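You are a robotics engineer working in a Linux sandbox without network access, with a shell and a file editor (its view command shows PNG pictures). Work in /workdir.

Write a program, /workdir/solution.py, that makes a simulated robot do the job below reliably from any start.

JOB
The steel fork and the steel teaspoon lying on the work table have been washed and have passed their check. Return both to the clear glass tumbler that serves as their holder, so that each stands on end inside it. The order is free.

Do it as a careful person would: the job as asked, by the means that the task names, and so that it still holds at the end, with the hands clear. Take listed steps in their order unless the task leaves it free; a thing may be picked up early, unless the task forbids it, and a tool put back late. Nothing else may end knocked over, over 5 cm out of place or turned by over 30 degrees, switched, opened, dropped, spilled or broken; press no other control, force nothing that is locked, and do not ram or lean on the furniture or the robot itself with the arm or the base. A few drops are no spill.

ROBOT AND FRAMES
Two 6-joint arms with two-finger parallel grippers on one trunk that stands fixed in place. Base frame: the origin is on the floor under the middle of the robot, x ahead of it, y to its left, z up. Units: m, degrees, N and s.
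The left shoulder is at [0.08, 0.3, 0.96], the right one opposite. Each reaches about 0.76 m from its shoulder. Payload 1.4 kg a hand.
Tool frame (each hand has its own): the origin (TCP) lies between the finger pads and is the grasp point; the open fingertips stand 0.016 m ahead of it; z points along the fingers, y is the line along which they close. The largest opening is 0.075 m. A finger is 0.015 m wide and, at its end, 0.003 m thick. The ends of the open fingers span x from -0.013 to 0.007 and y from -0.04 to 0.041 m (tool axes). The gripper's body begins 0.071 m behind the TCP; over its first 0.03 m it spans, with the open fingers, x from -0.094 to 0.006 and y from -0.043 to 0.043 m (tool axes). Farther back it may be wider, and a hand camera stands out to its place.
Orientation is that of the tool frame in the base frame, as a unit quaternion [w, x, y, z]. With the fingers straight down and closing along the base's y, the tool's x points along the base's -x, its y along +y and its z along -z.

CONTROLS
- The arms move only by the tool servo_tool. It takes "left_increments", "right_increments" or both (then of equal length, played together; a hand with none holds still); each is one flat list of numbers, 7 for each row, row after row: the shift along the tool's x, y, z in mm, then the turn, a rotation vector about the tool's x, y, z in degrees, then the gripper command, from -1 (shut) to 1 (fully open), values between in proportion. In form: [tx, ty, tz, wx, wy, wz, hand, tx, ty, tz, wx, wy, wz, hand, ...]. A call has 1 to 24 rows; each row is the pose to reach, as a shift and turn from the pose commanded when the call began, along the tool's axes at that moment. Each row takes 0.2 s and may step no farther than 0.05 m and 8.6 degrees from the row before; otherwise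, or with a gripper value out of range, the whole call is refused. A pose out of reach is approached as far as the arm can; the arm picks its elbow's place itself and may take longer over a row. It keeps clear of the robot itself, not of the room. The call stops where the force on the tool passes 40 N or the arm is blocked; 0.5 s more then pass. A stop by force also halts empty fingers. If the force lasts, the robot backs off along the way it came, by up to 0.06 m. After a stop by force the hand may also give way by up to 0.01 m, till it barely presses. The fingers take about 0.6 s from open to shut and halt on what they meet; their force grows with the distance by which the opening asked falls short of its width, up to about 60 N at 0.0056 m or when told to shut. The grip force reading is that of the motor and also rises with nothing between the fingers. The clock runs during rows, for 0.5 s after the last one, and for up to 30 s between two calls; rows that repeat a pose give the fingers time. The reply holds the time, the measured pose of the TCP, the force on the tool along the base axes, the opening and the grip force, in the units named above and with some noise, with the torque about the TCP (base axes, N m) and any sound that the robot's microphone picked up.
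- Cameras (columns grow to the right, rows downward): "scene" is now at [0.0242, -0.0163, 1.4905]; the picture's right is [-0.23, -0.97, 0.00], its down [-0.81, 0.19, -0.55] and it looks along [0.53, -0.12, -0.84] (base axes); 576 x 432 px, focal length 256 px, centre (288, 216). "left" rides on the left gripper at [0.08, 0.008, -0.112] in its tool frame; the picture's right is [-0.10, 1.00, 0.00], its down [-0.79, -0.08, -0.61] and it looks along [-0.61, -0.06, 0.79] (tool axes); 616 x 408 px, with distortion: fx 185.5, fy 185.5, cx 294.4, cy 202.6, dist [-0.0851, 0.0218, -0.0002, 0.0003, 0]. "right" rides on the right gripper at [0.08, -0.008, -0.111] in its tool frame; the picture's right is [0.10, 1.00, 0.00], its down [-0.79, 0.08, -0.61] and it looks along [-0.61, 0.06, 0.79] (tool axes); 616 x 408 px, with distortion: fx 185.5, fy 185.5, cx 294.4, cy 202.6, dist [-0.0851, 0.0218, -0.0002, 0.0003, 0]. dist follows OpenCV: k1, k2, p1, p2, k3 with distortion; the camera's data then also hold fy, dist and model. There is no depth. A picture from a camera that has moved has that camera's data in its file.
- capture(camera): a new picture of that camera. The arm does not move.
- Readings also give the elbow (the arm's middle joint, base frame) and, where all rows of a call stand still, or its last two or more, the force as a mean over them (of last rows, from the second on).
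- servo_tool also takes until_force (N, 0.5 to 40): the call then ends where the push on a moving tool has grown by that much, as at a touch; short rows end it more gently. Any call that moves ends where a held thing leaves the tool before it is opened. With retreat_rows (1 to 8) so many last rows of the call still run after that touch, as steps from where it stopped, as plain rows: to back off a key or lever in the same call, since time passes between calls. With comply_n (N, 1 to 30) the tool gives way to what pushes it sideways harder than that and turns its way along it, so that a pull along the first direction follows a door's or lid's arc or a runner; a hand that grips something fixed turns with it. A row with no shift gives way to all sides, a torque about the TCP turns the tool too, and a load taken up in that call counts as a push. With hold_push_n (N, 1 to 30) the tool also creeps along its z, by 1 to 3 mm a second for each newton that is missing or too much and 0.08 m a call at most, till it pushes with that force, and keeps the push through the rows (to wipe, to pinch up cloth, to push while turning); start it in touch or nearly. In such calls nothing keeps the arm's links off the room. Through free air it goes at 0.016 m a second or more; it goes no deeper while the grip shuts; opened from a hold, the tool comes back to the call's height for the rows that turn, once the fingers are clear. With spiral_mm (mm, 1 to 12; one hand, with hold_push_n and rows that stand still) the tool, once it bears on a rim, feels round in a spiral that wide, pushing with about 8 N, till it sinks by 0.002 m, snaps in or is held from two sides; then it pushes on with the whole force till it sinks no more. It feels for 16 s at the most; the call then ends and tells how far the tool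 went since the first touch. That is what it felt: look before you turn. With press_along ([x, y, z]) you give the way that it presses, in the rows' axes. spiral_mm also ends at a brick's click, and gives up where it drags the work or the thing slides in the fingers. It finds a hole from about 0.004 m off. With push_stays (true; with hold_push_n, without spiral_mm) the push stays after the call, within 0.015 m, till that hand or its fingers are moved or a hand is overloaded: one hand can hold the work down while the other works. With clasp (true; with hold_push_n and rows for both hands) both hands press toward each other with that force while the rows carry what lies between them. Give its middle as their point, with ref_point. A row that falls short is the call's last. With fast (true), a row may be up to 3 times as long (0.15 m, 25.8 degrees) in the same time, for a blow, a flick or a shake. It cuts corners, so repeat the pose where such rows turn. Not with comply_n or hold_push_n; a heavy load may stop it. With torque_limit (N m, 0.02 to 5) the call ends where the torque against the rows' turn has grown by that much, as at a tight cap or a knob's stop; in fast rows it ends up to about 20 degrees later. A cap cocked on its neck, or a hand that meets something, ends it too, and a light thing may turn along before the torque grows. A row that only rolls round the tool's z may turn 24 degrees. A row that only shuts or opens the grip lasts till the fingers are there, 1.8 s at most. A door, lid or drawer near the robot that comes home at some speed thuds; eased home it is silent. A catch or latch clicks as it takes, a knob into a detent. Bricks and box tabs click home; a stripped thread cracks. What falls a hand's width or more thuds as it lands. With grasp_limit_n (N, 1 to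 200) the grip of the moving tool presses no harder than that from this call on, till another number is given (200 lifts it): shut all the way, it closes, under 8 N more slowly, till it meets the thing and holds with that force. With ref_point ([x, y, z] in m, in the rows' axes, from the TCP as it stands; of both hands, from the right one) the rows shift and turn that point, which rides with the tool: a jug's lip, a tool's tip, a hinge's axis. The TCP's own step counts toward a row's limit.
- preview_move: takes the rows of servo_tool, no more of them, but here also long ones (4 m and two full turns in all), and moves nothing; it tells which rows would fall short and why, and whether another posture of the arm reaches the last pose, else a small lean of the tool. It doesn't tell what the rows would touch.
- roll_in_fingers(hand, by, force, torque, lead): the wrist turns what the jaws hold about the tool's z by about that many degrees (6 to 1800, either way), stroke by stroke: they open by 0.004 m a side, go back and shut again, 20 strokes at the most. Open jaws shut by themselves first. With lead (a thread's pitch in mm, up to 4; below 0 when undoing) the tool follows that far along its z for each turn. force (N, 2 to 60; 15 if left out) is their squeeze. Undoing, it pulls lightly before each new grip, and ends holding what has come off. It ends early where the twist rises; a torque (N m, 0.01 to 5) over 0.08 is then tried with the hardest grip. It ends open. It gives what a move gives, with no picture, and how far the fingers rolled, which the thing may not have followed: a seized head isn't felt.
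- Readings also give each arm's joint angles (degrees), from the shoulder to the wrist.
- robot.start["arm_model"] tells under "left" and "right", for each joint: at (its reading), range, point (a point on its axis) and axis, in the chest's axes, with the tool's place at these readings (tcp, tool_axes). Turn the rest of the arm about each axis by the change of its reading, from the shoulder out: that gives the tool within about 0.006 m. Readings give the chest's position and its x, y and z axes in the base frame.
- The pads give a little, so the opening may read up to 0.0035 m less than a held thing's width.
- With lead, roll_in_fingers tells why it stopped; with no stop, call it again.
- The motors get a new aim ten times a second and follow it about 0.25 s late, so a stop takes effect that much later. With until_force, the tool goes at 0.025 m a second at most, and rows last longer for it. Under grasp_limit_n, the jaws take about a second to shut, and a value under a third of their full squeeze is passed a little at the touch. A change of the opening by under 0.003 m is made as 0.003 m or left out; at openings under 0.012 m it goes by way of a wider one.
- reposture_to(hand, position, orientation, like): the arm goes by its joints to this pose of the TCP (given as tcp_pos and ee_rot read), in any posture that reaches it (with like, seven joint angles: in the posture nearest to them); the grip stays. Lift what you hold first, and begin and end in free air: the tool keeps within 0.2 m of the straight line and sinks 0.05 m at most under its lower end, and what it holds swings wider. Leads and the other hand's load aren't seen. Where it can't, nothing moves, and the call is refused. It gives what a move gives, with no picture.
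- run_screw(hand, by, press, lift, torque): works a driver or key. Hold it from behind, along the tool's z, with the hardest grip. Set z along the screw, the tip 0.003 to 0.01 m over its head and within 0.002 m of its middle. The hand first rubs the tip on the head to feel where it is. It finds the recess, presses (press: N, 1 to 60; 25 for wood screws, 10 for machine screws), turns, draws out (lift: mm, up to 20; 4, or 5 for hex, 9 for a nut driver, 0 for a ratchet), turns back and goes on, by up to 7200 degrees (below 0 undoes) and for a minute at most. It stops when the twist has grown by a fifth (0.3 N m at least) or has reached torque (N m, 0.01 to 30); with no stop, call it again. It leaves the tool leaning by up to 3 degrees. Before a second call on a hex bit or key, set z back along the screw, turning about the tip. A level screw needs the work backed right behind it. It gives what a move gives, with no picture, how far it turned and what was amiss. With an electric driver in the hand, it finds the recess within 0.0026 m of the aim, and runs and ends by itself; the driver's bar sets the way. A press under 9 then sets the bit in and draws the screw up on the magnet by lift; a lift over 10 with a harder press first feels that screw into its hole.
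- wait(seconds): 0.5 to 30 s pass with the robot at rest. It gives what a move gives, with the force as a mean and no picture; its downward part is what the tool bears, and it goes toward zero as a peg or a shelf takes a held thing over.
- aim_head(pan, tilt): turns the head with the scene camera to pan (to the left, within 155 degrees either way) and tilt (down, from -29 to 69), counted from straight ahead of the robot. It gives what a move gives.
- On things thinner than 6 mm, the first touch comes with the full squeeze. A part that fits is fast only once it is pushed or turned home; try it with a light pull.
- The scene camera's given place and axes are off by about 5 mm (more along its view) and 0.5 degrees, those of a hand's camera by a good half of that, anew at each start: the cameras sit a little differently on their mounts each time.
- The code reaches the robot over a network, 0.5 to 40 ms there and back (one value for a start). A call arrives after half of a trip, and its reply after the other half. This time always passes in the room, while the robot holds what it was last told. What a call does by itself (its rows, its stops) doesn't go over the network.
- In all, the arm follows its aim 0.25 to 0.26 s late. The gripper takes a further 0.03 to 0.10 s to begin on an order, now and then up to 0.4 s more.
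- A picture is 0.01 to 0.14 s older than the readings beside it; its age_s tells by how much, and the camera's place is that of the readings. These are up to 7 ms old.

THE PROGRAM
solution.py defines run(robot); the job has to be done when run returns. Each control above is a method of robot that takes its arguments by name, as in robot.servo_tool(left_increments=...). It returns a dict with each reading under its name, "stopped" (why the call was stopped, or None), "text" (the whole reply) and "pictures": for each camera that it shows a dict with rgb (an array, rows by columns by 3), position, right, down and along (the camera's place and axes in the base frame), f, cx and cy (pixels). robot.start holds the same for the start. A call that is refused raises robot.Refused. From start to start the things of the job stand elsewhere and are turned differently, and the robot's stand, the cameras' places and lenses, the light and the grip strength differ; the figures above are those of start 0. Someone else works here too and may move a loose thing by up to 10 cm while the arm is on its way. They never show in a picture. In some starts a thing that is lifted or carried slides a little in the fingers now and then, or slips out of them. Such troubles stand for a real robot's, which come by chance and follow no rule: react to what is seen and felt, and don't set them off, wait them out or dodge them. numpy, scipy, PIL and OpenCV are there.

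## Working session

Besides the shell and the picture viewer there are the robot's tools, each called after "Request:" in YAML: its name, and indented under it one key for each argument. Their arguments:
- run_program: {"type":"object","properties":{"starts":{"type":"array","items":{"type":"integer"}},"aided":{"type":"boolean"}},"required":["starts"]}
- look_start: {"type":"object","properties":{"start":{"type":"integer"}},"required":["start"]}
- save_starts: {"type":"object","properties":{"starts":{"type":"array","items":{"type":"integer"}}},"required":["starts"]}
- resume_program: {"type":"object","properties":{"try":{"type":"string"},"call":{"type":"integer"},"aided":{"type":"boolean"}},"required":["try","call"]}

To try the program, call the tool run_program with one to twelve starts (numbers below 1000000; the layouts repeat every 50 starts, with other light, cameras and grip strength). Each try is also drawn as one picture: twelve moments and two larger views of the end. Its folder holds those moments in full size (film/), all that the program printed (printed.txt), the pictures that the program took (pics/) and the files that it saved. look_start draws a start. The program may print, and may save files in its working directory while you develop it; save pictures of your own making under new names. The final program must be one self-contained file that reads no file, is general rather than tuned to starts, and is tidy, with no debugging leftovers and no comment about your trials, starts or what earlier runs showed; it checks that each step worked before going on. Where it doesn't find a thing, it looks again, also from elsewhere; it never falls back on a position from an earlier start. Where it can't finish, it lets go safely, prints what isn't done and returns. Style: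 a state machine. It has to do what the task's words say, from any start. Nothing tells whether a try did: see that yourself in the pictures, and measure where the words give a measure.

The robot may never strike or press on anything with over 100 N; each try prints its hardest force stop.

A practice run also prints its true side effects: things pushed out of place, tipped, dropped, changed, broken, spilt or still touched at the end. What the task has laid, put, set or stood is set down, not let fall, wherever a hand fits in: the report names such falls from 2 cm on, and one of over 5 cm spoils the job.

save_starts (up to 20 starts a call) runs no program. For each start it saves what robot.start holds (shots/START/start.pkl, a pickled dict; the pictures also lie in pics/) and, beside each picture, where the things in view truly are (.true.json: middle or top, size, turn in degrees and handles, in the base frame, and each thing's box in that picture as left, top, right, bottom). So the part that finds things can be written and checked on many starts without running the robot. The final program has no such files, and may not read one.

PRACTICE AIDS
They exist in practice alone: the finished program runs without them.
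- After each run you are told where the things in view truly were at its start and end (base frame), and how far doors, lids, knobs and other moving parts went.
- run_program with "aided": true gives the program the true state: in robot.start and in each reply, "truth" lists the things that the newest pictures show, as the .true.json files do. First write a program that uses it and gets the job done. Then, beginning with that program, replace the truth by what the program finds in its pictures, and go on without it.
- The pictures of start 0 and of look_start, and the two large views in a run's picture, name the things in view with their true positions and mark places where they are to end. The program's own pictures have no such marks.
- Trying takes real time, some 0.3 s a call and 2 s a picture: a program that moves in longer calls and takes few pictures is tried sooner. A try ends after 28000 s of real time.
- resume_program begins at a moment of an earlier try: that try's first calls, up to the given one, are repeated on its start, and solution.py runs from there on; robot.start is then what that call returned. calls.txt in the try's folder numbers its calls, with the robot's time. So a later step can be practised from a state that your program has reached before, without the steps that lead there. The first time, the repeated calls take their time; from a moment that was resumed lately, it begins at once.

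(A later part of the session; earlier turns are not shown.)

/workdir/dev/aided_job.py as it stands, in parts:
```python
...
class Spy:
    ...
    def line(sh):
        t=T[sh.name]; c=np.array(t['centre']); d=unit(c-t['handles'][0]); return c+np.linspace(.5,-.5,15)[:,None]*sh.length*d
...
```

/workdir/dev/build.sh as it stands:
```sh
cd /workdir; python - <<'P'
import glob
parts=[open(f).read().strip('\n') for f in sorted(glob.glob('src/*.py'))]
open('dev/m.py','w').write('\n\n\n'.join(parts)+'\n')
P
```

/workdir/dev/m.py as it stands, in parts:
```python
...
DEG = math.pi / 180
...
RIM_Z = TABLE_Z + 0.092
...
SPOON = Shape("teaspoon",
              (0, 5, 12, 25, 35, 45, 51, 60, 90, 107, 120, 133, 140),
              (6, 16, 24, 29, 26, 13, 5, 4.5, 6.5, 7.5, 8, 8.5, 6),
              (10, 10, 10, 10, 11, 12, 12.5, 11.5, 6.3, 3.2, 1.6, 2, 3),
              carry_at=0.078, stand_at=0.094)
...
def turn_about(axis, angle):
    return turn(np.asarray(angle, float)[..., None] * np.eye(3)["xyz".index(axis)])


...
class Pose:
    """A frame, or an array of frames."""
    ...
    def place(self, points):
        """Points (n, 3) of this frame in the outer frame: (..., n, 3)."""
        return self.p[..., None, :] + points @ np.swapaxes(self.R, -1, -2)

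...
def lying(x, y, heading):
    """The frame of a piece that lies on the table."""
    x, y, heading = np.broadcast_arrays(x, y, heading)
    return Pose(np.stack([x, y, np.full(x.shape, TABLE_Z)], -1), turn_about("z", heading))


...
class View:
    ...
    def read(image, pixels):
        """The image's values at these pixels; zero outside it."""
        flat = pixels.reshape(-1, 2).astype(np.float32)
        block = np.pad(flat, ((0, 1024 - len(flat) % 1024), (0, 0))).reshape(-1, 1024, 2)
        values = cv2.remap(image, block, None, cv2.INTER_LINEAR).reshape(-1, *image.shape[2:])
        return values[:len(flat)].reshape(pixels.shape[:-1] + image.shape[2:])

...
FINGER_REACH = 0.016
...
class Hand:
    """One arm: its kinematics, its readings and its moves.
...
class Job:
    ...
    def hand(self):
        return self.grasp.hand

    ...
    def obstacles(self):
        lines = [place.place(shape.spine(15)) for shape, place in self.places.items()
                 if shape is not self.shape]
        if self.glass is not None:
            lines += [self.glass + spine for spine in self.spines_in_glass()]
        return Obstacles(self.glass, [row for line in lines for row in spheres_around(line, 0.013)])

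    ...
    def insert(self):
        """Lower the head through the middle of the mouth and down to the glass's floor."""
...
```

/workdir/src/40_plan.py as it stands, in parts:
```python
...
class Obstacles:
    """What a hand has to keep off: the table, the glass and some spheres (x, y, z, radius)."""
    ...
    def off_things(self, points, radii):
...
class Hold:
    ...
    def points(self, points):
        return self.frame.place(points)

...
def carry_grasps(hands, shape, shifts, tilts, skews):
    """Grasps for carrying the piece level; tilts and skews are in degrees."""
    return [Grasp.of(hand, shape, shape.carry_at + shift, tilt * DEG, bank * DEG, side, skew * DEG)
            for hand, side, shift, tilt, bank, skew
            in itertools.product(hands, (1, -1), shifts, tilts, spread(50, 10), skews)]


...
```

```bash
cd /workdir; cat src/20_vision.py src/30_arm.py src/40_plan.py
```

```text
# ---------------------------------------------------------------- vision

class View:
    """A picture with its camera's pose and lens."""

    def __init__(self, picture):
        self.rgb = picture["rgb"].astype(np.float32) + 8
        axes = Rotation.from_matrix(np.c_[picture["right"], picture["down"], picture["along"]])
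        self.pose = Pose(np.array(picture["position"], float), axes.as_matrix())
        self.focal = np.array([picture["f"], picture.get("fy", picture["f"])])
        self.centre = np.array([picture["cx"], picture["cy"]]) - 0.5
        self.radial = picture.get("dist", (0.0, 0.0))[:2]
        self.visible = np.ones(self.rgb.shape[:2], np.uint8)

    def pixels(self, points):
        local = (points - self.pose.p) @ self.pose.R
        flat = local[..., :2] / np.maximum(local[..., 2:], 0.005)
        square = flat[..., :1] ** 2 + flat[..., 1:] ** 2
        bend = 1 + square * (self.radial[0] + square * self.radial[1])
        return np.clip(flat * bend * self.focal + self.centre, -2000, 2000)

    @staticmethod
    def read(image, pixels):
        """The image's values at these pixels; zero outside it."""
        flat = pixels.reshape(-1, 2).astype(np.float32)
        block = np.pad(flat, ((0, 1024 - len(flat) % 1024), (0, 0))).reshape(-1, 1024, 2)
        values = cv2.remap(image, block, None, cv2.INTER_LINEAR).reshape(-1, *image.shape[2:])
        return values[:len(flat)].reshape(pixels.shape[:-1] + image.shape[2:])

    def sample(self, image, points):
        return self.read(image, self.pixels(points))

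    def scale(self, point):
        """Pixels per metre at this point."""
        return self.focal[0] / np.linalg.norm(point - self.pose.p)

    def silhouette(self, points):
        """A mask of the convex body with these corners, and of a little around it."""
        mask = np.zeros_like(self.visible)
        cv2.fillConvexPoly(mask, cv2.convexHull(self.pixels(points).round().astype(np.int32)), 1)
        return cv2.dilate(mask, disc(6))

    def hide_gripper(self, hand):
        parts = [[(x, side * (hand.gap / 2 + y), z) for x, y, z in FINGER_CORNERS]
                 for side in (1, -1)]
        for corners in parts + [PALM_CORNERS]:
            self.visible &= 1 - self.silhouette(hand.pose.place(np.array(corners)))


def disc(diameter):
    size = 2 * round(diameter / 2) + 1
    return cv2.getStructuringElement(cv2.MORPH_ELLIPSE, (size, size))


def blurred(image, sigma):
    return cv2.GaussianBlur(image, (0, 0), sigma)


def small_patches(mask, size):
    """Those connected parts of a mask that are smaller than a square of this size."""
    _, labels, stats, _ = cv2.connectedComponentsWithStats(mask, connectivity=4)
    return (stats[:, cv2.CC_STAT_AREA] < size ** 2)[labels] & (mask > 0)


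def climb(score, seeds, steps, climbers=16):
    """Improve the best of the seeds (rows of parameters); returns the winner and its score."""
    values = np.concatenate([score(part) for part in np.array_split(seeds, len(seeds) // 2000 + 1)])
    points = seeds[np.argsort(-values)[:climbers]]
    moves = np.transpose(grid(*[(0, -1, 1)] * len(steps))) * steps
    for size in (1, 1, 1, 1, 0.5, 0.5, 0.5, 0.25, 0.25):
        trials = points[:, None] + size * moves
        values = score(trials.reshape(-1, len(steps))).reshape(len(points), -1)
        points = trials[np.arange(len(points)), values.argmax(1)]
    return points[values.max(1).argmax()], values.max()


def table_spots(centre, half_x, half_y, step):
    x, y = grid(spread(half_x, step), spread(half_y, step))
    return np.c_[centre[0] + x, centre[1] + y, np.full(len(x), TABLE_Z)]


def ring(count, radius=RIM_RADIUS):
    return radius * level(np.arange(count) * math.tau / count)


class Tabletop:
    """Sorts a picture into bare table, glinting steel and large things that hide the table.

    Within `radius` of `centre`, most of what the picture shows has to be bare table.
    """

    def __init__(self, view, centre, radius):
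        self.view = view
        self.scale = scale = view.scale(centre)
        spots = table_spots(centre, radius, radius, 0.01)
        spots = spots[view.sample(view.visible, spots) > 0]
        if len(spots) < 10:
            raise Setback("the table is out of view")
        light = np.log(view.rgb)
        shade = blurred(light, 0.0006 * scale + 0.1)
        shade -= np.median(view.sample(shade, spots), 0)
        bare = (np.ptp(shade, axis=-1) < 0.12) & (np.abs(shade[..., 1]) < 0.35) & (view.visible > 0)
        for _ in range(2):
            weight = bare.astype(np.float32)
            ground = (blurred(shade * weight[..., None], 0.016 * scale)
                      / (blurred(weight, 0.016 * scale)[..., None] + 1e-4))
            contrast = np.abs(shade - ground).max(-1)
            bare &= contrast < 0.1

        close = scale > 600
        plain = ((contrast < 0.2) | (view.visible == 0)).astype(np.uint8)
        clutter = (plain == 0) | small_patches(plain, 0.12 * scale)
        covered = cv2.morphologyEx(clutter.astype(np.uint8), cv2.MORPH_OPEN,
                                   disc((0.09 if close else 0.05) * scale))
        brim = view.pixels(centre) - view.pixels(centre - TABLE_THICKNESS * UP)
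        covered |= cv2.warpAffine(covered, np.c_[np.eye(2), brim], covered.shape[::-1])
        self.table = view.visible & (1 - cv2.dilate(covered, disc(4)))
        self.unexplained = view.visible.copy()

        if close:       # fine detail tells even pale steel from its shadow
            detail = blurred(np.abs(blurred(light, 0.7) - blurred(light, 1.4)).max(-1), 0.8) + 0.001
            floor = np.maximum(1.6 * np.median(view.sample(detail, spots)),
                               0.08 * cv2.dilate(detail, disc(12)))
            self.steel = np.clip(np.log(detail / floor) / 1.4, 0, 1)
            smooth = (self.steel < 0.5) | (view.visible == 0)
            self.steel[small_patches(smooth.astype(np.uint8), 0.04 * scale)] = 1
            self.halo = 0.001 + 5 / scale
        else:
            detail = cv2.morphologyEx(shade, cv2.MORPH_GRADIENT, disc(2)).max(-1)
            self.steel = np.tanh(np.maximum(detail - 0.04, 0) / 0.2
                                 + np.maximum(contrast - 0.25, 0) / 0.4)
            self.halo = 0.001 + 2.5 / scale

    def fit(self, shape, poses_of, seeds, steps, known, doubt):
        """The best of the poses that `poses_of` makes from rows of parameters, and its score.

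        A pose scores, up to 1, by steel within its outline and none around it, less its `doubt`.
        """
        station = np.linspace(0.001, shape.length - 0.001, round(shape.length / 0.004))[:, None]
        half = shape.width(station) / 2
        inside = shape.points(station, half * [-0.95, -0.3, 0.3, 0.95]).reshape(-1, 3)
        beside = shape.points(station, (half + self.halo) * [-1, 1]).reshape(-1, 3)
        past = self.halo * np.array([[1], [1.5], [2.5]])
        ends = np.r_[-past, shape.length + past]
        beyond = shape.points(ends, shape.width(ends) * [-0.3, 0, 0.3]).reshape(-1, 3)
        steel = self.steel * known
        signs = np.dstack([(steel - np.float32(0.3) * known) / 0.7, np.ones_like(steel)])

        def score(rows):
            poses = poses_of(rows)
            filled, in_picture = self.view.sample(signs, poses.place(inside)).mean(-2).T
            spilt = (self.view.sample(steel, poses.place(beside)).mean(-1)
                     + 0.3 * self.view.sample(steel, poses.place(beyond)).mean(-1))
            return (filled - spilt) / np.maximum(in_picture, 0.7) - doubt(rows)

        spine = shape.points(np.linspace(0.006, shape.length - 0.006, 10))
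        along = self.view.sample(cv2.dilate(steel, disc(0.004 * self.scale)),
                                 poses_of(seeds).place(spine)).mean(-1)
        best, value = climb(score, seeds[np.argsort(doubt(seeds) - along)[:4000]], steps)
        return poses_of(best[None])[0], value

    def find_lying(self, shape, spots):
        """The best fit of a lying piece with its middle near one of the spots."""
        def doubt(rows):        # what lies amid other things is likely to be one of them
            return 0.15 * (self.room(lying(*rows.T).place(shape.spine(3))).max(-1) < 0.03)

        known = self.table & self.unexplained
        marks = self.view.sample(cv2.dilate(self.steel * known, disc(2)), spots)
        index, heading = grid(np.argsort(-marks)[:2000], np.arange(0, 360, 6) * DEG)
        return self.fit(shape, lambda rows: lying(*rows.T), np.c_[spots[index, :2], heading],
                        [0.002, 0.002, 1.5 * DEG], known, doubt)

    def find_near(self, shape, place, height_felt):
        """The best fit near a place; the wrist's give makes the table seem raised and sloping."""
        def poses_of(rows):
            twist, slope = rows[:, 3:].T
            return place @ Pose(rows[:, :3], turn_about("z", twist) @ turn_about("y", slope))

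        def doubt(rows):
            along, _, rise, twist, slope = rows.T
            return ((along / 0.15) ** 2 + (rise / (0.02 if height_felt else 0.08)) ** 2
                    + 0.25 * (np.cos(twist) < 0) + (slope / (30 * DEG)) ** 2)

        if height_felt:
            seeds = grid(spread(0.024, 0.004), spread(0.016, 0.002), [0.0],
                         spread(8, 2) * DEG, spread(6, 3) * DEG)
        else:
            seeds = grid(spread(0.042, 0.007), spread(0.042, 0.003), [-0.003, 0.004, 0.012, 0.022],
                         np.r_[spread(12, 3), 180 + spread(12, 3)] * DEG, [0.0])
        return self.fit(shape, poses_of, np.transpose(seeds),
                        [0.003, 0.0015, 0.003, 1.2 * DEG, 1.5 * DEG], self.table, doubt)

    def find_standing(self, shape, glass, expected):
        """The best fit of a piece with its head on the glass's floor and its handle on the rim.

        Leaning toward the camera and away from it look alike: an `expected` pose tips the scale.
        """
        tip, rest = shape.points(np.array([0.0, 0.09]))
        chord = turn_about("y", math.atan2(tip[2] - rest[2], 0.09))

        def poses_of(rows):
            x, y, bearing, spin = rows.T
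            foot = np.c_[glass[0] + x, glass[1] + y, np.full(len(x), GLASS_FLOOR_Z)]
            down = unit(foot - glass - (BORE_RADIUS - 0.002) * level(bearing))
            axes = (turn_about("z", azimuth_of(down)) @ turn_about("y", -np.arcsin(down[:, 2]))
                    @ turn_about("x", spin) @ chord)
            return Pose(foot - axes @ tip, axes)

        def doubt(rows):
            x, y, bearing, _ = rows.T
            astray = 1 + np.cos(bearing - azimuth_of(expected.R[:, 0])) if expected else 0
            return (np.hypot(x, y) / 0.04) ** 12 + 0.15 * astray

        seeds = np.transpose(grid(spread(0.03, 0.006), spread(0.03, 0.006),
                                  np.arange(0, 360, 10) * DEG, np.arange(0, 360, 45) * DEG))
        rim = self.view.pixels(glass + ring(48)).round().astype(np.int32)
        known = self.unexplained.copy()
        cv2.polylines(known, [rim], True, 0, round(self.halo * self.scale))
        return self.fit(shape, poses_of, seeds[np.hypot(*seeds.T[:2]) < 0.031],
                        [0.002, 0.002, 3 * DEG, 12 * DEG], known, doubt)

    def room(self, points):
        """How far each point is from the table's edge and from large things on it."""
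        step = 0.005
        x, y = np.meshgrid(np.arange(0, 1, step), np.arange(-0.6, 0.6, step))
        table = self.view.sample(self.table, np.stack([x, y, np.full(x.shape, TABLE_Z)], -1))
        distances = step * cv2.distanceTransform(table, cv2.DIST_L2, 5)
        return View.read(distances, (points[..., :2] + [0, 0.6]) / step)

    def explain(self, shape, pose):
        """Keep a piece that has been recognised from being taken for the other one."""
        outline = pose.place(shape.outline().reshape(-1, 3))
        for first in range(0, len(outline) - 3, 6):
            self.unexplained &= 1 - self.view.silhouette(outline[first:first + 9])

    def leave_out(self, glass):
        """Keep the glass from being taken for something that lies on the table."""
        rim = glass + ring(16)
        self.table &= 1 - self.view.silhouette(np.r_[rim, rim + (TABLE_Z - RIM_Z) * UP])


def rim_scorer(view, width):
    """A function that tells, up to 1, how much of each ring shows as a thin dark line."""
    light = blurred(np.log(view.rgb[..., :2].mean(-1)), 0.6)

    def score(rings):
        pixels = view.pixels(rings)
        tangent = np.roll(pixels, 1, -2) - np.roll(pixels, -1, -2)
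        across = width * unit(tangent[..., ::-1] * [1, -1] + 1e-9)
        line, one, other = (view.read(light, pixels + side * across) for side in (0, 1, -1))
        depth = np.minimum(one, other) - line
        return np.tanh(np.maximum(depth, -0.01) / 0.08).mean(-1)

    return score


def find_rim(view, spots):
    """The middle of the rim that fits best over one of the spots, and its score."""
    score, circle = rim_scorer(view, 2.0), ring(32)
    best, value = climb(lambda rows: score(np.insert(rows, 2, RIM_Z, 1)[:, None] + circle),
                        spots[:, :2], [0.0015, 0.0015])
    return np.r_[best, RIM_Z], value


def sight_rim(view, tool, glass):
    """Fit the rim in a hand's picture, allowing for the give in its wrist.

    Returns the tool's true pose in the frame of its reading, the rim's middle and the score.
    """
    score, circle = rim_scorer(view, 2.5), ring(48)
    away = unit((glass - view.pose.p) * [1, 1, 0])

    def unpack(rows):
        give = turn(rows[:, :3])
        return Pose(WRIST_PIVOT - give @ WRIST_PIVOT, give), glass + rows[:, 3:] * away

    def rate(rows):
        give, middle = unpack(rows)
        seen = (tool @ give.inverse() @ tool.inverse()).place(middle[:, None] + circle)
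        return score(seen) - (rows[:, 3] / 0.12) ** 2

    seeds = np.transpose(grid(spread(7.8, 0.6) * DEG, spread(9, 0.3) * DEG, [0.0],
                              spread(0.036, 0.012)))
    best, value = climb(rate, seeds, [0.2 * DEG, 0.15 * DEG, 0.8 * DEG, 0.003])
    give, middle = unpack(best[None])
    return give[0], middle[0], value
# ---------------------------------------------------------------- arms

SHOULDER_OFFSET, UPPER_ARM, FOREARM, WRIST_LINK = 0.02, 0.264, 0.2523, 0.074
FOREARM_BEND = math.atan2(0.06, 0.245)
LEAST_FOLD = 7 * DEG        # a straighter elbow may snap through and lock on the wrong side
FULL_SPAN = math.hypot(UPPER_ARM + FOREARM * math.cos(LEAST_FOLD), FOREARM * math.sin(LEAST_FOLD))
TCP_FROM_WRIST = np.array([0.044, 0.0, 0.166])
WRIST_PIVOT = np.array([-0.044, 0.0, -0.22])     # about here the loaded wrist gives way
JOINT_LOW = np.array([-140, -86, 15, -86.5, -84, -116]) * DEG
JOINT_HIGH = np.array([140, 116, 170, 86.5, 84, 116]) * DEG
MAX_ROWS = 24
FULL_OPENING = 0.075
FINGER_REACH = 0.016
FINGER_HALF_WIDTH = 0.007
CAMERA_IN_TOOL = np.array([0.08, 0.0, -0.112])

# Spheres (x, y, z, radius) in the tool frame that cover the hand, from the fingertips back.
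HAND_SPHERES = np.array(
< truncated lines 305-459 >
...lide(pose.moved(0.004 * UP), pace=0.008)
        stalled = 0.0
        for _ in range(9):
            before = self.pose.p[2]
            self.glide(self.commanded.moved(-0.004 * UP))
            sunk = before - self.pose.p[2]
            stalled = stalled + 0.004 - sunk if sunk < 0.003 else 0.0
            if stalled > 0.003 and self.lag > push:
                return
        raise Setback(f"the {self.name} hand did not feel the table")

    def set_opening(self, opening, rows=4, sink=0.0, **options):
        self.opening = opening
        self.play([self.commanded.moved(-sink * min(1, row / 2) * UP)
                   for row in range(1, rows + 1)], **options)
# ---------------------------------------------------------------- planning

HOVER = 0.032           # height over a grasp from which the hand looks, and to which it lifts
GRASP_OPENING = 0.03
RIM_GAP = 0.03          # height of the hanging head over the rim while it is aimed
EXTRA_MOVE_COST = 3.0
FAILURE_COST = 0.6
AWKWARD = 6.0           # cost of a grasp above which rarer ones are considered too


@dataclass
class Obstacles:
    """What a hand has to keep off: the table, the glass and some spheres (x, y, z, radius)."""
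    glass: np.ndarray
    spheres: list

    def off_things(self, points, radii):
        gap = np.ones(points.shape[:-1])
        if self.glass is not None:
            out = flat_distance(points, self.glass) - RIM_RADIUS - 0.002
            up = points[..., 2] - RIM_Z
            gap = np.where((out > 0) & (up > 0), np.hypot(out, up), np.maximum(out, up))
        for sphere in self.spheres:
            gap = np.minimum(gap, np.linalg.norm(points - sphere[:3], axis=-1) - sphere[3])
        return (gap - radii).min(-1)

    @staticmethod
    def off_table(points, radii):
        return (points[..., 2] - TABLE_Z - radii).min(-1)


def spheres_around(points, radius):
    return np.c_[points, np.broadcast_to(radius, len(points))]


def find_path(hand, goal_joints, obstacles, load=None):
    """The shortest of a family of arched joint paths that keeps clear."""
    body = HAND_SPHERES if load is None else np.r_[HAND_SPHERES, load]
    start = hand.joints_for(hand.commanded)[0]
    arches = np.zeros((140, 6))
    arches[:, 1:4] = np.transpose(grid([0, -4, -8, -14, -22, -32, -45], [0, -12, 12, -25, 25],
                                       [0, -15, 15, -35])) * DEG
    low, high = np.minimum(JOINT_LOW, start), np.maximum(JOINT_HIGH, start)
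    low[2] = min(start[2], goal_joints[2], FOREARM_BEND + 2.5 * LEAST_FOLD)

    def paths(arch, count):
        t = np.linspace(0, 1, count)[:, None]
        joints = start + (goal_joints - start) * t * t * (3 - 2 * t)
        return np.clip(joints + arch[..., None, :] * np.sin(math.pi * t), low, high)

    poses = hand.forward(paths(arches, 40))
    points = poses.place(body[:, :3])
    travelled = np.linalg.norm(np.diff(points, axis=1), axis=-1).mean(-1).cumsum(-1)
    travelled = np.pad(travelled, ((0, 0), (1, 0)))
    cost, blocked = travelled[:, -1].copy(), False
    for gap, margin in ((obstacles.off_table(points, body[:, 3]), 0.035),
                        (obstacles.off_things(points, body[:, 3]), 0.04)):
        wanted = np.minimum(margin, np.minimum(
            gap[:, :1] + 0.2 * travelled, gap[:, -1:] + 0.2 * (travelled[:, -1:] - travelled)))
        lack = (wanted - gap).max(-1)
        cost += 30 * np.maximum(lack, 0)
        blocked = blocked | (lack > 0.022)
    if blocked.all():
        raise Setback(f"there is no clear way for the {hand.name} hand")
    return paths(arches[np.argmin(np.where(blocked, np.inf, cost))], 200)


@dataclass
class Grasp:
    """A pinch across the handle.

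    `tool` is the tool's pose in the piece's frame with the fingertips on the table.
    """
    hand: Hand
    station: float
    tool: Pose
    awkwardness: float

    @classmethod
    def of(cls, hand, shape, station, tilt, bank, camera_side=1, skew=0.0):
        """Tilt turns the fingers to the camera's side, bank round the handle, skew off its line."""
        axes = (turn_about("z", skew) @ np.diag([camera_side, -camera_side, -1.0])
                @ turn_about("x", bank) @ turn_about("y", tilt))
        depth = (shape.height(station) - FINGER_HALF_WIDTH * abs(axes[2, 0])) / -axes[2, 2]
        tcp = shape.points(station) + (depth - FINGER_REACH) * axes[:, 2]
        awkwardness = ((bank / (18 * DEG)) ** 2 + (tilt / (35 * DEG)) ** 2
                       + (skew / (20 * DEG)) ** 2 + 0.2 * (camera_side < 0))
        return cls(hand, station, Pose(tcp, axes), awkwardness)

    @property
    def open_dip(self):
        """How much lower than when shut the lower of the open fingertips reaches."""
        return abs(self.tool.R[2, 1]) * (GRASP_OPENING - 0.006) / 2

    @property
    def sees_edge_on(self):
        """Whether the camera comes too low to make out the piece between the fingers."""
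        return self.tool.place(CAMERA_IN_TOOL[None])[0, 2] < 0.048

    def likeness(self, other):
        """1 for the same grasp, falling to 0 for quite another."""
        angle = np.linalg.norm(rotation_vector(self.tool.R.T @ other.tool.R))
        alike = self.hand is other.hand and self.station == other.station
        return alike * math.exp(-(angle / (10 * DEG)) ** 2)

    def cost(self, places, obstacles, margin):
        """The cost of this grasp for each place of the piece; infinite where it cannot be."""
        poses = places @ self.tool
        spare = np.minimum(self.hand.spare_reach(poses),
                           self.hand.spare_reach(poses.moved(HOVER * UP)))
        cost = np.full(len(spare), np.inf)
        near = spare > margin
        points = poses[near].place(HAND_SPHERES[:, :3])
        room = obstacles.off_things(points, HAND_SPHERES[:, 3])
        over = obstacles.off_table(points[:, FINGERTIPS:], HAND_SPHERES[FINGERTIPS:, 3])
        cost[near] = np.where((room > 0.004 + margin) & (over > 0.005),
                              np.exp(-spare[near] / 0.006) + 4 * np.exp(-room / 0.012), np.inf)
        return cost + self.awkwardness + self.sees_edge_on


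@dataclass
class Hold:
    """A piece in a hand.

    `piece` is its frame in the tool's; `give` is the tool's true frame in that of its reading.
    """
    hand: Hand
    shape: Shape
    station: float
    piece: Pose
    give: Pose

    @property
    def frame(self):
        """The piece in the frame of the tool's reading; half the droop was there at the grasp."""
        droop = rotation_vector(self.give.R)[1]
        return self.give @ Pose(np.zeros(3), turn_about("y", -droop / 2)) @ self.piece

    def points(self, points):
        return self.frame.place(points)

    def spheres(self):
        station = np.linspace(0, self.shape.length, 9)
        spine = self.points(self.shape.points(station))
        return spheres_around(spine, self.shape.width(station) / 3)


@dataclass
class Insertion:
    """The tool's poses with the head over the glass, just in it, and on its floor."""
    above: Pose
    entered: Pose
    inside: Pose
    across: np.ndarray      # the head's level shift that takes it off another piece's handle
    cost: float

    def steps(self):
        """The way down; the shift `across` comes early, while the head is still high."""
        share = np.array([0.2, 0.4, 0.6, 0.8, 1, 1])
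        lead = np.minimum(share / 0.4, 1) - share
        return [*self.above.toward(self.entered, [0.4, 1]),
                *self.entered.toward(self.inside, share).moved(lead[:, None] * self.across)]


def plan_insertion(hold, glass, standing):
    """How to stand a held piece in the glass; None if that is out of reach.

    It is to lean away from the hand, face up, which is the steepest way for it to come to rest.
    `standing` holds the spines of the pieces that are already there, counted from the rim's middle.
    """
    hand, shape = hold.hand, hold.shape
    outline = hold.points(shape.outline().reshape(-1, 3))
    tip, balance = hold.points(shape.points([0, shape.carry_at]))
    azimuth = azimuth_of(glass - hand.base)
    pitch, ahead, aside = grid(np.arange(-24, 52, 2) * DEG, spread(0.021, 0.003),
                               spread(0.012, 0.006))
    spots = glass + ahead[:, None] * level(azimuth) + aside[:, None] * level(azimuth + math.pi / 2)
    axes = aimed(azimuth, pitch)

    inside = Pose(spots - axes @ tip, axes).moved((GLASS_FLOOR_Z + 0.001 - RIM_Z) * UP)
    lowest = inside.place(hold.give.place(HAND_SPHERES[:, :3]))[..., 2] - HAND_SPHERES[:, 3]
    drop = np.maximum.reduce([RIM_Z + 0.006 - lowest[:, :4].min(-1),
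                              TABLE_Z + 0.014 - lowest.min(-1), 0 * pitch])
    inside = inside.moved(drop[:, None] * UP)
    points = inside.place(outline)
    to_wall = BORE_RADIUS - flat_distance(points, glass)
    head_room = np.where(points[..., 2] < RIM_Z - 0.035, to_wall, 1).min(-1)
    rim_room = np.where(points[..., 2] < RIM_Z + 0.004, to_wall, 1).min(-1)
    lean = np.arcsin(axes @ unit(balance - tip) @ level(azimuth))
    spare = hand.spare_reach(inside)
    cost = ((drop / 0.006) ** 2 + 3 * np.exp(-head_room / 0.005) + ((rim_room - 0.007) / 0.016) ** 2
            + ((lean - 19 * DEG) / (9 * DEG)) ** 2 + (aside / 0.02) ** 2
            + 2 * np.exp(-spare / 0.004))
    for spine in standing:      # go down where the other piece is lowest
        cost += (((spots - glass) @ level(azimuth_of(spine[-1] - spine[0])) + 0.022) / 0.011) ** 2
    cost[(drop > 0.018) | (head_room < 0.005) | (rim_room < 0.003) | (spare < 0.001)] = np.inf
    best = np.argmin(cost)

    above = Pose(spots - axes @ tip, axes).moved(RIM_GAP * UP)
    entered = above.moved(-(RIM_GAP + 0.022) * UP)
    points = entered.place(outline)
    to_wall = BORE_RADIUS - flat_distance(points, glass)
    tip_room = to_wall[:, :3].min(-1)
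    head_room = np.where(points[..., 2] < RIM_Z + 0.004, to_wall, 1).min(-1)
    spare = np.minimum(hand.spare_reach(above), hand.spare_reach(entered))
    entry_cost = (((pitch - pitch[best]) / (20 * DEG)) ** 2 + 20 * np.exp(-tip_room / 0.005)
                  + 5 * np.exp(-head_room / 0.005) + 2 * np.exp(-spare / 0.004))
    for spine, share in itertools.product(standing, (0, 0.15)):      # and past its handle
        tips = (1 - share) * points[:, :3] + share * inside[best].place(outline[:3])
        past = np.linalg.norm(tips[:, :, None] - glass - spine, axis=-1).min((1, 2))
        entry_cost += 4 * np.exp(-past / 0.005)
    entry_cost[(spare < 0.003) | (np.minimum(tip_room, head_room) < 0.006)] = np.inf
    entry = np.argmin(entry_cost)
    total = cost[best] + entry_cost[entry]
    if total == np.inf:
        return None
    across = spots[best] - spots[entry] if standing else np.zeros(3)
    return Insertion(above[entry], entered[entry], inside[best], across, total)


def stand_grasps(hand, shape, glass, standing, reserve):
    """Grasps from which this hand can stand the piece in the glass, with that step's cost.

    Grasps that would not do with the glass farther off by `reserve` cost much more.
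    """
    away = level(azimuth_of(glass - hand.base))
    for tilt in np.arange(-20, 27, 6.5) * DEG:
        grasps = [Grasp.of(hand, shape, shape.stand_at, tilt, bank * DEG) for bank in (0, -8, 8)]
        hold = Hold(hand, shape, shape.stand_at, grasps[0].tool.inverse(), IDENTITY)
        for penalty, share in enumerate((1, 0.5, 0, -1)):
            insertion = plan_insertion(hold, glass + share * reserve * away, standing)
            if insertion:
                for grasp, extra in zip(grasps, (0, 1, 1)):
                    yield grasp, insertion.cost + extra + 20 * penalty
                break


def carry_grasps(hands, shape, shifts, tilts, skews):
    """Grasps for carrying the piece level; tilts and skews are in degrees."""
    return [Grasp.of(hand, shape, shape.carry_at + shift, tilt * DEG, bank * DEG, side, skew * DEG)
            for hand, side, shift, tilt, bank, skew
            in itertools.product(hands, (1, -1), shifts, tilts, spread(50, 10), skews)]


def plan_grasp(finals, hands, shape, place, lay_places, obstacles, failed):
    """The next grasp on the cheapest way to the glass, by up to two moves on the table.

    `finals` are the grasps for standing the piece up, with their costs; grasps like those that
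    have `failed` cost more.  Returns the grasp and the place at which to lay the piece (None:
    stand it in the glass), or None if no hand can get at the piece.
    """
    def cost_here(grasp):
        return (grasp.cost(place[None], obstacles, 0.001)[0]
                + FAILURE_COST * sum(map(grasp.likeness, failed)))

    direct = [cost_here(grasp) + rest for grasp, rest in finals]
    best_cost, best = min(direct), (finals[int(np.argmin(direct))][0], None)
    if best_cost < min(rest for _, rest in finals) + EXTRA_MOVE_COST:
        return best

    carries = carry_grasps(hands, shape, [0], (-40, -30, -20, -10, 0, 12, 24), [0])
    if min(map(cost_here, carries)) > AWKWARD:
        far_reaching = carry_grasps(hands, shape, (-0.02, 0, 0.016), range(-60, 50, 10),
                                    (0, -28, 28))
        carries += sorted(far_reaching, key=cost_here)[:40]
    laying = np.array([grasp.cost(lay_places, obstacles, 0.002) for grasp in carries])
    to_go = np.min([grasp.cost(lay_places, obstacles, 0.007) + rest for grasp, rest in finals], 0)
    onward = (laying + to_go).min(1, keepdims=True, initial=np.inf)
    to_go = np.minimum(to_go, (laying + onward).min(0) + EXTRA_MOVE_COST + 0.5)
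    twist = np.abs(azimuth_of(lay_places.R[:, :, 0] @ place.R))
    to_go += 2 * flat_distance(lay_places.p, place.p) + 0.15 * twist
    for grasp, costs in zip(carries, laying + to_go):
        cost = cost_here(grasp) + costs.min(initial=np.inf) + EXTRA_MOVE_COST
        if cost < best_cost:
            best_cost, best = cost, (grasp, lay_places[np.argmin(costs)])
    return best if best_cost < np.inf else None


def plan_vantage(hand, target, distance, elevation, above, aside):
    """A pose from which the hand's camera sees a target from about this distance and elevation.

    The target then lies about `above` the way that the fingers point and `aside` to its left.
    """
    farther, flatter, raised, swing = grid(np.arange(0, 0.45, 0.01), np.arange(0, 0.65, 0.05),
                                           np.arange(0, 8, 3.5) * DEG, spread(40, 10) * DEG)
    azimuth, elevation = azimuth_of(target - hand.base) + swing, elevation * (1 - flatter)
    axes = aimed(azimuth, elevation + above - raised)
    eye = target - (distance + farther)[:, None] * aimed(azimuth + aside, elevation)[..., 2]
    poses = Pose(eye - axes @ CAMERA_IN_TOOL, axes)
    cost = ((farther / 0.05) ** 2 + (flatter / 0.25) ** 2 + (raised / (7 * DEG)) ** 2
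            + (swing / (22 * DEG)) ** 2)
    cost[hand.spare_reach(poses) < 0.004] = np.inf
    if cost.min() == np.inf:
        raise Setback(f"the {hand.name} hand cannot get a view of the glass")
    return poses[np.argmin(cost)]
```

```bash
cd /workdir; cat dev/ins.py | head -40; python - <<'E'
import pickle, numpy as np
L=pickle.load(open('runs/043_start246/log.pkl','rb'))
print(type(L), len(L))
print(L[0].keys() if isinstance(L,list) else L.keys())
E
```

```text
import sys,pickle,numpy as np
np.set_printoptions(precision=3,suppress=True,linewidth=200)
run=sys.argv[1]; a,b=int(sys.argv[2]),int(sys.argv[3])
L=[x for x in pickle.load(open(run+'/log.pkl','rb')) if x[0]!='mark']; T={}
sys.path.insert(0,'dev'); from m import *
def spine(t,sh):
    c=np.array(t['centre']); yaw=t['yaw']*DEG; d=unit(c-t['handles'][0]); return c,d
for n,(k,kw,r) in enumerate(L):
    for t in r.get('truth',[]):
        if 'centre' in t: T[t['name']]=t
        elif t['name']=='tumbler': T['floor']=t
    if a<=n<=b and k=='servo_tool':
        h='left' if 'left_increments' in kw else 'right'; g=np.array(T['floor']['top']); w,x,y,z=r[h+'_ee_rot']; R=Rotation.from_quat([x,y,z,w]).as_matrix()
        inc=np.array(kw[h+'_increments'][-7:]); 
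        s=f"{n} {h[0]} d {(R@inc[:3]).round()} q {np.array(r[h+'_joint angles'])[[1,3,4]]} rows {len(kw[h+'_increments'])//7} tcp {((r[h+'_tcp_pos']-g)*1000).round()} pitch {-np.arcsin(R[2,2])/DEG:.0f} F {np.array(r[h+'_wrist_force']).round()} w {r[h+'_width']*1000:.1f} g {g[:2]}"
        for nm in('teaspoon','fork'):
            t=T[nm]; c=np.array(t['centre']); d=unit(c-t['handles'][0])
            if c[2]>0.94: s+=f" | {nm[0]} c {((c-g)*1000).round()} tilt {t['tilt']} z {t['foot_top_z']}"
        print(s)
<class 'list'> 227Traceback (most recent call last):
  File "<stdin>", line 4, in <module>
AttributeError: 'tuple' object has no attribute 'keys'
```

```bash
cd /workdir; python - <<'E'
import pickle, numpy as np
L=[x for x in pickle.load(open('runs/043_start246/log.pkl','rb')) if x[0]!='mark']
last=None
for n,(k,kw,r) in enumerate(L):
    for t in r.get('truth',[]):
        if t['name']=='tumbler':
            g=np.round(t['top'],3)
            if last is None or np.abs(g-last).max()>0.0015:
                print(n,k,g,t.get('yaw'), r.get('right_tcp_pos'), r.get('left_tcp_pos'))
                last=g
E
python dev/ins.py runs/043_start246 40 66
```

```text
0 start [ 0.696 -0.045  0.912] -13.0 [0.3, -0.2442, 0.8844] [0.2992, 0.2444, 0.8849]
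41 r d [ 0.  0. -4.] q [46.8 52.3 64.8] rows 5 tcp [-169.  -99.    7.] pitch 74 F [-6. -2. -1.] w 1.8 g [ 0.696 -0.045]
42 r d [-0. -0. 34.] q [48.1 42.7 73. ] rows 9 tcp [-169.  -99.   39.] pitch 74 F [-8. -3. -4.] w 2.0 g [ 0.696 -0.045] | t c [-186. -117.   32.] tilt 80 z [0.921, 0.966]
43 r d [  2.  48. 232.] q [45.4 36.1 48.1] rows 12 tcp [-99.  10. 142.] pitch 40 F [-8. -3. -4.] w 0.0 g [ 0.696 -0.045]
45 r d [0. 0. 0.] q [45.4 36.  48.2] rows 4 tcp [-99.  10. 142.] pitch 40 F [4. 2. 3.] w 23.9 g [ 0.696 -0.045]
46 r d [-259. -168.   98.] q [10.8 76.3 63.1] rows 14 tcp [-244. -277.  150.] pitch 60 F [4. 1. 3.] w 23.9 g [ 0.696 -0.045]
47 r d [-279.   33.  -41.] q [-25.3 110.6  50.5] rows 14 tcp [-454. -471.  163.] pitch 46 F [-1.  1. -3.] w 23.9 g [ 0.696 -0.045]
50 r d [ 11. 285. -86.] q [10.9 81.8 57.9] rows 16 tcp [-239. -273.  128.] pitch 58 F [-6. -1. -3.] w 30.0 g [ 0.696 -0.045]
51 r d [ 88. 338. -43.] q [60.7 31.  41.2] rows 16 tcp [-58.  13.  41.] pitch 39 F [-2. -3. -0.] w 30.0 g [ 0.698 -0.045]
53 r d [-18.   9.  -5.] q [57.7 40.7 36.9] rows 7 tcp [-75.  22.  20.] pitch 40 F [4. 2. 0.] w 30.0 g [ 0.698 -0.045]
54 r d [-1. -0. 16.] q [57.4 35.5 40.8] rows 4 tcp [-74.  22.  49.] pitch 39 F [-6. -4. -2.] w 30.0 g [ 0.698 -0.045]
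55 r d [ -2.  -1. -13.] q [57.1 41.5 37. ] rows 5 tcp [-78.  21.  20.] pitch 41 F [8. 6. 0.] w 30.0 g [ 0.698 -0.045]
56 r d [  2.  -1. -22.] q [56.1 46.  32.1] rows 6 tcp [-75.  22.  13.] pitch 39 F [5. 3. 3.] w 30.0 g [ 0.698 -0.045]
57 r d [ 0.  0. -4.] q [55.5 47.2 31.1] rows 2 tcp [-75.  22.  13.] pitch 39 F [4. 3. 4.] w 30.0 g [ 0.698 -0.045]
58 r d [-0. -0.  5.] q [55.5 47.2 31.1] rows 2 tcp [-75.  22.  13.] pitch 39 F [ 0.  0. -1.] w 30.0 g [ 0.698 -0.045]
59 r d [ 0.  0. -5.] q [54.8 48.4 28.5] rows 5 tcp [-77.  50.  19.] pitch 37 F [11.  7.  5.] w 1.7 g [ 0.705 -0.071]
60 r d [-0. -0. 30.] q [55.1 42.2 36.3] rows 7 tcp [-83.  47.  39.] pitch 39 F [-8. -6. -2.] w 1.7 g [ 0.705 -0.071]
61 r d [-145. -192.   -0.] q [ -1.8 126.    5.9] rows 24 tcp [-258. -117.   38.] pitch 39 F [1. 2. 2.] w 1.5 g [ 0.705 -0.071]
62 r d [  1.   0. -28.] q [  0.3 130.   -1.9] rows 5 tcp [-254. -115.   17.] pitch 38 F [-0.  0.  4.] w 1.5 g [ 0.705 -0.071]
63 r d [ 0.  0. -4.] q [  0.4 130.4  -3.1] rows 1 tcp [-252. -114.   17.] pitch 37 F [-1.  0.  5.] w 1.5 g [ 0.705 -0.071]
64 r d [0. 0. 0.] q [  0.3 130.4  -3.2] rows 4 tcp [-252. -114.   18.] pitch 37 F [1. 0. 0.] w 23.7 g [ 0.705 -0.071]
65 r d [ 0.  0. 32.] q [ -1.2 127.1   4.6] rows 4 tcp [-259. -117.   29.] pitch 40 F [ 0.  0. -2.] w 23.7 g [ 0.705 -0.071]
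66 r d [-393.   39.  111.] q [-25.3 110.6  49.6] rows 18 tcp [-461. -448.  166.] pitch 45 F [-0.  2. -4.] w 23.7 g [ 0.705 -0.071]Traceback (most recent call last):
  File "<stdin>", line 7, in <module>
KeyError: 'top'
```

```bash
cd /workdir; python - <<'E'
import pickle, numpy as np
L=[x for x in pickle.load(open('runs/043_start246/log.pkl','rb')) if x[0]!='mark']
for n,(k,kw,r) in enumerate(L):
    if 50<=n<=60:
        print(n,k,[(t['name'],np.round(t.get('centre',t.get('top')),3).tolist(),t.get('yaw'),t.get('tilt')) for t in r.get('truth',[]) if t['name'] in('tumbler','teaspoon')])
E
sed -n 1,175p src/30_arm.py
```

```text
50 servo_tool [('tumbler', [0.696, -0.045, 0.912], -13.0, None), ('teaspoon', [0.65, -0.019, 0.907], -141.0, 18), ('tumbler', [0.696, -0.045, 0.946], -13.0, 0)]
51 servo_tool [('tumbler', [0.698, -0.045, 0.912], -13.0, None), ('teaspoon', [0.65, -0.019, 0.907], -141.0, 18), ('tumbler', [0.698, -0.045, 0.946], -13.0, 0)]
52 capture [('tumbler', [0.698, -0.045, 0.912], -13.0, None), ('teaspoon', [0.65, -0.019, 0.907], -141.0, 18), ('tumbler', [0.698, -0.045, 0.946], -13.0, 0)]
53 servo_tool [('tumbler', [0.698, -0.045, 0.912], -13.0, None), ('teaspoon', [0.65, -0.019, 0.907], -141.0, 18), ('tumbler', [0.698, -0.045, 0.946], -13.0, 0)]
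54 servo_tool [('tumbler', [0.698, -0.045, 0.912], -13.0, None), ('teaspoon', [0.65, -0.019, 0.907], -141.0, 18), ('tumbler', [0.698, -0.045, 0.946], -13.0, 0)]
55 servo_tool [('tumbler', [0.698, -0.045, 0.912], -13.0, None), ('teaspoon', [0.649, -0.018, 0.907], -141.0, 18), ('tumbler', [0.698, -0.045, 0.946], -13.0, 0)]
56 servo_tool [('tumbler', [0.698, -0.045, 0.912], -13.0, None), ('teaspoon', [0.65, -0.018, 0.907], -144.0, 13), ('tumbler', [0.698, -0.045, 0.946], -13.0, 0)]
57 servo_tool [('tumbler', [0.698, -0.045, 0.912], -13.0, None), ('teaspoon', [0.65, -0.018, 0.907], -144.0, 13), ('tumbler', [0.698, -0.045, 0.946], -13.0, 0)]
58 servo_tool [('tumbler', [0.698, -0.045, 0.912], -13.0, None), ('teaspoon', [0.65, -0.018, 0.907], -144.0, 13), ('tumbler', [0.698, -0.045, 0.946], -13.0, 0)]
59 servo_tool [('tumbler', [0.705, -0.071, 0.912], -20.0, None), ('teaspoon', [0.648, -0.022, 0.914], -180.0, 78), ('tumbler', [0.705, -0.071, 0.946], -20.0, 0)]
60 servo_tool [('tumbler', [0.705, -0.071, 0.912], -20.0, None), ('teaspoon', [0.642, -0.026, 0.933], -180.0, 77), ('tumbler', [0.705, -0.071, 0.946], -20.0, 0)]
# ---------------------------------------------------------------- arms

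SHOULDER_OFFSET, UPPER_ARM, FOREARM, WRIST_LINK = 0.02, 0.264, 0.2523, 0.074
FOREARM_BEND = math.atan2(0.06, 0.245)
LEAST_FOLD = 7 * DEG        # a straighter elbow may snap through and lock on the wrong side
FULL_SPAN = math.hypot(UPPER_ARM + FOREARM * math.cos(LEAST_FOLD), FOREARM * math.sin(LEAST_FOLD))
TCP_FROM_WRIST = np.array([0.044, 0.0, 0.166])
WRIST_PIVOT = np.array([-0.044, 0.0, -0.22])     # about here the loaded wrist gives way
JOINT_LOW = np.array([-140, -86, 15, -86.5, -84, -116]) * DEG
JOINT_HIGH = np.array([140, 116, 170, 86.5, 84, 116]) * DEG
MAX_ROWS = 24
FULL_OPENING = 0.075
FINGER_REACH = 0.016
FINGER_HALF_WIDTH = 0.007
CAMERA_IN_TOOL = np.array([0.08, 0.0, -0.112])

# Spheres (x, y, z, radius) in the tool frame that cover the hand, from the fingertips back.
HAND_SPHERES = np.array(
    [(x, side * y, z, radius) for x, y, z, radius in
     [(0.0, 0.015, 0.009, 0.007), (-0.003, 0.022, -0.02, 0.01), (-0.035, 0.02, -0.025, 0.012),
      (-0.005, 0.04, -0.05, 0.013), (-0.08, 0.035, -0.068, 0.014)] for side in (1, -1)]
    + [(-0.044, 0, -0.07, 0.04), (-0.044, 0, -0.12, 0.042), (-0.044, 0, -0.175, 0.05),
       (-0.044, 0, -0.24, 0.05), (0.04, 0, -0.117, 0.01), (0.085, 0, -0.118, 0.018)])
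FINGERTIPS = 2
# Corners of a finger in the tool frame, with y counted outward from its pad.
FINGER_CORNERS = [(x, y, z) for x, thickness, z in
                  [(0.007, 0.003, 0.016), (-0.007, 0.003, 0.016), (0.006, 0.03, -0.05),
                   (-0.06, 0.03, -0.05), (0.006, 0.03, -0.07), (-0.06, 0.03, -0.07)]
                  for y in (0, thickness)]
PALM_CORNERS = list(itertools.product((0.008, -0.09), (-0.06, 0.06), (-0.066, -0.15)))


class Hand:
    """One arm: its kinematics, its readings and its moves.

    Joints are counted alike for both arms: yaw, shoulder, elbow, wrist pitch, swing, roll.
    """

    def __init__(self, robot, name):
        self.robot = robot
        self.name = name
        self.side = 1 if name == "left" else -1
        self.base = np.array([0.06, 0.3 * self.side, 0.96])
        self.parked = np.array([50 * self.side, -25, 110, 50, 0, 0]) * DEG
        self.reading = robot.start
        self.commanded = self.pose
        self.opening = FULL_OPENING

    @property
    def pose(self):
        w, x, y, z = self.reading[self.name + "_ee_rot"]
        return Pose(np.array(self.reading[self.name + "_tcp_pos"], float),
                    Rotation.from_quat([x, y, z, w]).as_matrix())

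    @property
    def gap(self):
        return self.reading[self.name + "_width"]

    @property
    def lag(self):
        """How far the hand is above where it is told to be."""
        return self.pose.p[2] - self.commanded.p[2]

    def forward(self, joints):
        yaw, shoulder, elbow, pitch, swing, roll = np.moveaxis(joints, -1, 0)

        def link(angle):
            return np.sin(angle)[..., None] * level(yaw) + np.cos(angle)[..., None] * UP

        total = shoulder + elbow + pitch
        wrist = (self.base + SHOULDER_OFFSET * level(yaw) + UPPER_ARM * link(shoulder)
                 + FOREARM * link(shoulder + elbow - FOREARM_BEND) + WRIST_LINK * link(total))
        axes = (turn_about("z", yaw) @ turn_about("y", total) @ turn_about("x", -swing)
                @ turn_about("z", roll))
        return Pose(wrist + axes @ TCP_FROM_WRIST, axes)

    def joints_for(self, pose):
        """The elbow-up joints for poses, and how far each pose is inside the arm's limits."""
        wrist = pose.p - pose.R @ TCP_FROM_WRIST - self.base
        yaw = azimuth_of(wrist)
        out, x, z = level(yaw), pose.R[..., 0], pose.R[..., 2]
        swing = np.arcsin(np.clip(np.cross(out, z)[..., 2], -1, 1))
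        total = np.arctan2((z * out).sum(-1), z[..., 2])
        ahead = (wrist * out).sum(-1) - SHOULDER_OFFSET - WRIST_LINK * np.sin(total)
        above = wrist[..., 2] - WRIST_LINK * np.cos(total)
        span = np.hypot(ahead, above)
        fold = np.arccos(np.clip((span ** 2 - UPPER_ARM ** 2 - FOREARM ** 2)
                                 / (2 * UPPER_ARM * FOREARM), -1, math.cos(LEAST_FOLD)))
        shoulder = np.arctan2(ahead, above) - np.arctan2(FOREARM * np.sin(fold),
                                                         UPPER_ARM + FOREARM * np.cos(fold))
        elbow = fold + FOREARM_BEND
        pitch = (total - shoulder - elbow + math.pi) % math.tau - math.pi
        unrolled = np.cos(total)[..., None] * out - np.sin(total)[..., None] * UP
        roll = np.arctan2((x * np.cross(z, unrolled)).sum(-1), (x * unrolled).sum(-1))
        joints = np.stack([yaw, shoulder, elbow, pitch, swing, roll], -1)
        to_stops = np.minimum(joints - JOINT_LOW, JOINT_HIGH - joints).min(-1)
        return joints, np.minimum(FULL_SPAN - span, 0.12 * to_stops)

    def spare_reach(self, pose):
        return self.joints_for(pose)[1]

    def seeming(self, place, felt_height):
        """A place as the readings have it, if the hand meets the table too high as it droops."""
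        lever = -self.pose.R @ WRIST_PIVOT * [1, 1, 0]
        droop = turn(np.cross(lever, UP) * felt_height / (lever @ lever + 0.06 ** 2))
        return Pose(place.p + felt_height * UP, droop @ place.R)

    def drawn_back(self, up, back):
        """The commanded pose, higher up and nearer to the shoulder."""
        return self.commanded.moved(up * UP - back * level(azimuth_of(self.pose.p - self.base)))

    def play(self, poses, **options):
        """Command the poses in one call, one a row."""
        rows, grip = [], 2 * self.opening / FULL_OPENING - 1
        for pose in poses:
            step = self.commanded.inverse() @ pose
            rows += [*(1000 * step.p), *(rotation_vector(step.R) / DEG), grip]
        self.reading = self.robot.servo_tool(
            **{self.name + "_increments": [float(v) for v in rows]}, **options)
        self.commanded, stopped = poses[-1], self.reading["stopped"]
        if stopped or any("out of reach" in key for key in self.reading):
            self.stay()
        if stopped:
            raise Setback(f"the {self.name} hand was stopped: {stopped}")

    def stay(self):
        """Command the present pose outright, so that the next rows count from a known one."""
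        self.commanded = self.pose
        x, y, z, w = Rotation.from_matrix(self.commanded.R).as_quat().tolist()
        self.reading = self.robot.reposture_to(
            hand=self.name, position=self.commanded.p.tolist(), orientation=[w, x, y, z],
            like=self.reading[self.name + "_joint angles"])

    def follow(self, joint_path, pace):
        """Move along a finely sampled path of joints by `pace` a row, gently at each call's ends.

        Turns count as lengths too: a nearly stretched arm swings if its joints are hurried.
        """
        path = self.forward(joint_path)
        twists = rotation_vector(np.swapaxes(path.R[:-1], 1, 2) @ path.R[1:])
        lengths = np.maximum.reduce([np.linalg.norm(np.diff(path.p, axis=0), axis=1),
                                     0.28 * np.linalg.norm(twists, axis=1),
                                     0.4 * np.abs(np.diff(joint_path[:, 1:3], axis=0)).max(1)])
        way = np.r_[0, np.cumsum(lengths + 1e-9)]
        ramp = max(2, round(pace / 0.007))
        calls = math.ceil(way[-1] / pace / (MAX_ROWS + 1 - ramp))
        row = np.arange(math.ceil(way[-1] / calls / pace + ramp - 1.4))
        speeds = np.tile(np.minimum(ramp, 1 + np.minimum(row, row[::-1])), calls)
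        marks = np.cumsum(speeds) / speeds.sum() * way[-1]
        joints = np.stack([np.interp(marks, way, column) for column in joint_path.T], -1)
        for part in np.split(joints, calls):
            self.play([self.forward(angles) for angles in part])

    def glide(self, goal, pace=0.012):
        """Move in a straight line."""
        self.follow(self.joints_for(self.commanded.toward(goal, np.linspace(0, 1, 40)))[0], pace)

    def steer(self, goal, pace=0.012):
        """Glide to a pose, aiming off by as much as the soft joints now miss their aim."""
        miss = np.clip(self.commanded.p - self.pose.p, [-0.025, -0.025, -0.015], 0.025)
        aims = [goal.moved(miss * share) for share in (1, [0.5, 0.5, 1], [0, 0, 1], 0.5)]
        self.glide(next((aim for aim in aims if self.spare_reach(aim) > 0.001), goal), pace)

    def settle(self, goal):
        """Bring the reading close to a pose."""
        for _ in range(3):
            self.steer(goal)
            if np.linalg.norm(goal.p - self.pose.p) < 0.004:
                break

    def touch_down(self, pose, push):
        """Sink on a pose and past it till the table holds the hand `push` above its aim."""
        self.glide(pose.moved(0.004 * UP), pace=0.008)
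        stalled = 0.0
        for _ in range(9):
```

```bash
cd /workdir; cp -r src dev/src_043; python - <<'E'
import re
p='src/40_plan.py'; s=open(p).read()
s=s.replace('''    `tool` is the tool's pose in the piece's frame with the fingertips on the table.
    """
    hand: Hand
    station: float
    tool: Pose
    awkwardness: float
''','''    `tool` is the tool's pose in the piece's frame with the fingertips on the table;
    `spine` is where in that frame the piece comes to lie as the fingers draw it into line.
    """
    hand: Hand
    station: float
    tool: Pose
    spine: np.ndarray
    awkwardness: float
''')
s=s.replace('''        tcp = shape.points(station) + (depth - FINGER_REACH) * axes[:, 2]
''','''        pinched = shape.points(station)
        tcp = pinched + (depth - FINGER_REACH) * axes[:, 2]
        spine = Pose(pinched, turn_about("z", skew)).place(shape.spine(9) - pinched)
''')
s=s.replace("return cls(hand, station, Pose(tcp, axes), awkwardness)","return cls(hand, station, Pose(tcp, axes), spine, awkwardness)")
s=s.replace('''    def cost(self, places, obstacles, margin):
''','''    def shove(self, place, obstacles):
        """How far the piece would push other things as the fingers close."""
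        return max(0.0, -obstacles.off_things(place.place(self.spine), 0.004))

    def cost(self, places, obstacles, margin):
''')
s=s.replace('''        return (grasp.cost(place[None], obstacles, 0.001)[0]
''','''        return (grasp.cost(place[None], obstacles, 0.001)[0] + grasp.shove(place, obstacles) / 0.005
''')
open(p,'w').write(s)
E
sh dev/build.sh; grep -n "shove" dev/m.py; awk 'length>100' dev/m.py
cat > dev/t_shove.py <<'E'
import sys,pickle,numpy as np,time
sys.path.insert(0,'dev'); from m import *
np.set_printoptions(precision=2,suppress=True)
L=[x for x in pickle.load(open('runs/043_start246/log.pkl','rb')) if x[0]!='mark']
class R: start=L[0][2]
hands=[Hand(R,'left'),Hand(R,'right')]
glass=np.array([0.703,-0.049,RIM_Z]); place=lying(0.654,-0.022,-142*DEG)
ob=Obstacles(glass,[])
cs=carry_grasps(hands,SPOON,[0],(-40,-30,-20,-10,0,12,24),[0])+carry_grasps(hands,SPOON,(-0.02,0,0.016),range(-60,50,10),(0,-28,28))
t=time.time()
rows=[(g.cost(place[None],ob,0.001)[0],g.shove(place,ob),g) for g in cs]
print(time.time()-t,len(cs))
for c,s,g in sorted([r for r in rows if r[0]<np.inf],key=lambda r:r[0]+r[1]/0.005)[:12]:
    print(round(c,1),round(s*1000),g.hand.name,g.station,(place@g.tool).R[:,2],round(g.awkwardness,1))
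E
python dev/t_shove.py
```

```text
767:    def shove(self, place, obstacles):
918:        return (grasp.cost(place[None], obstacles, 0.001)[0] + grasp.shove(place, obstacles) / 0.005
0.8028464317321777 4664
8.2 14 right 0.057999999999999996 [ 0.77  0.02 -0.63] 4.3
9.4 14 left 0.057999999999999996 [ 0.79 -0.08 -0.6 ] 5.2
```

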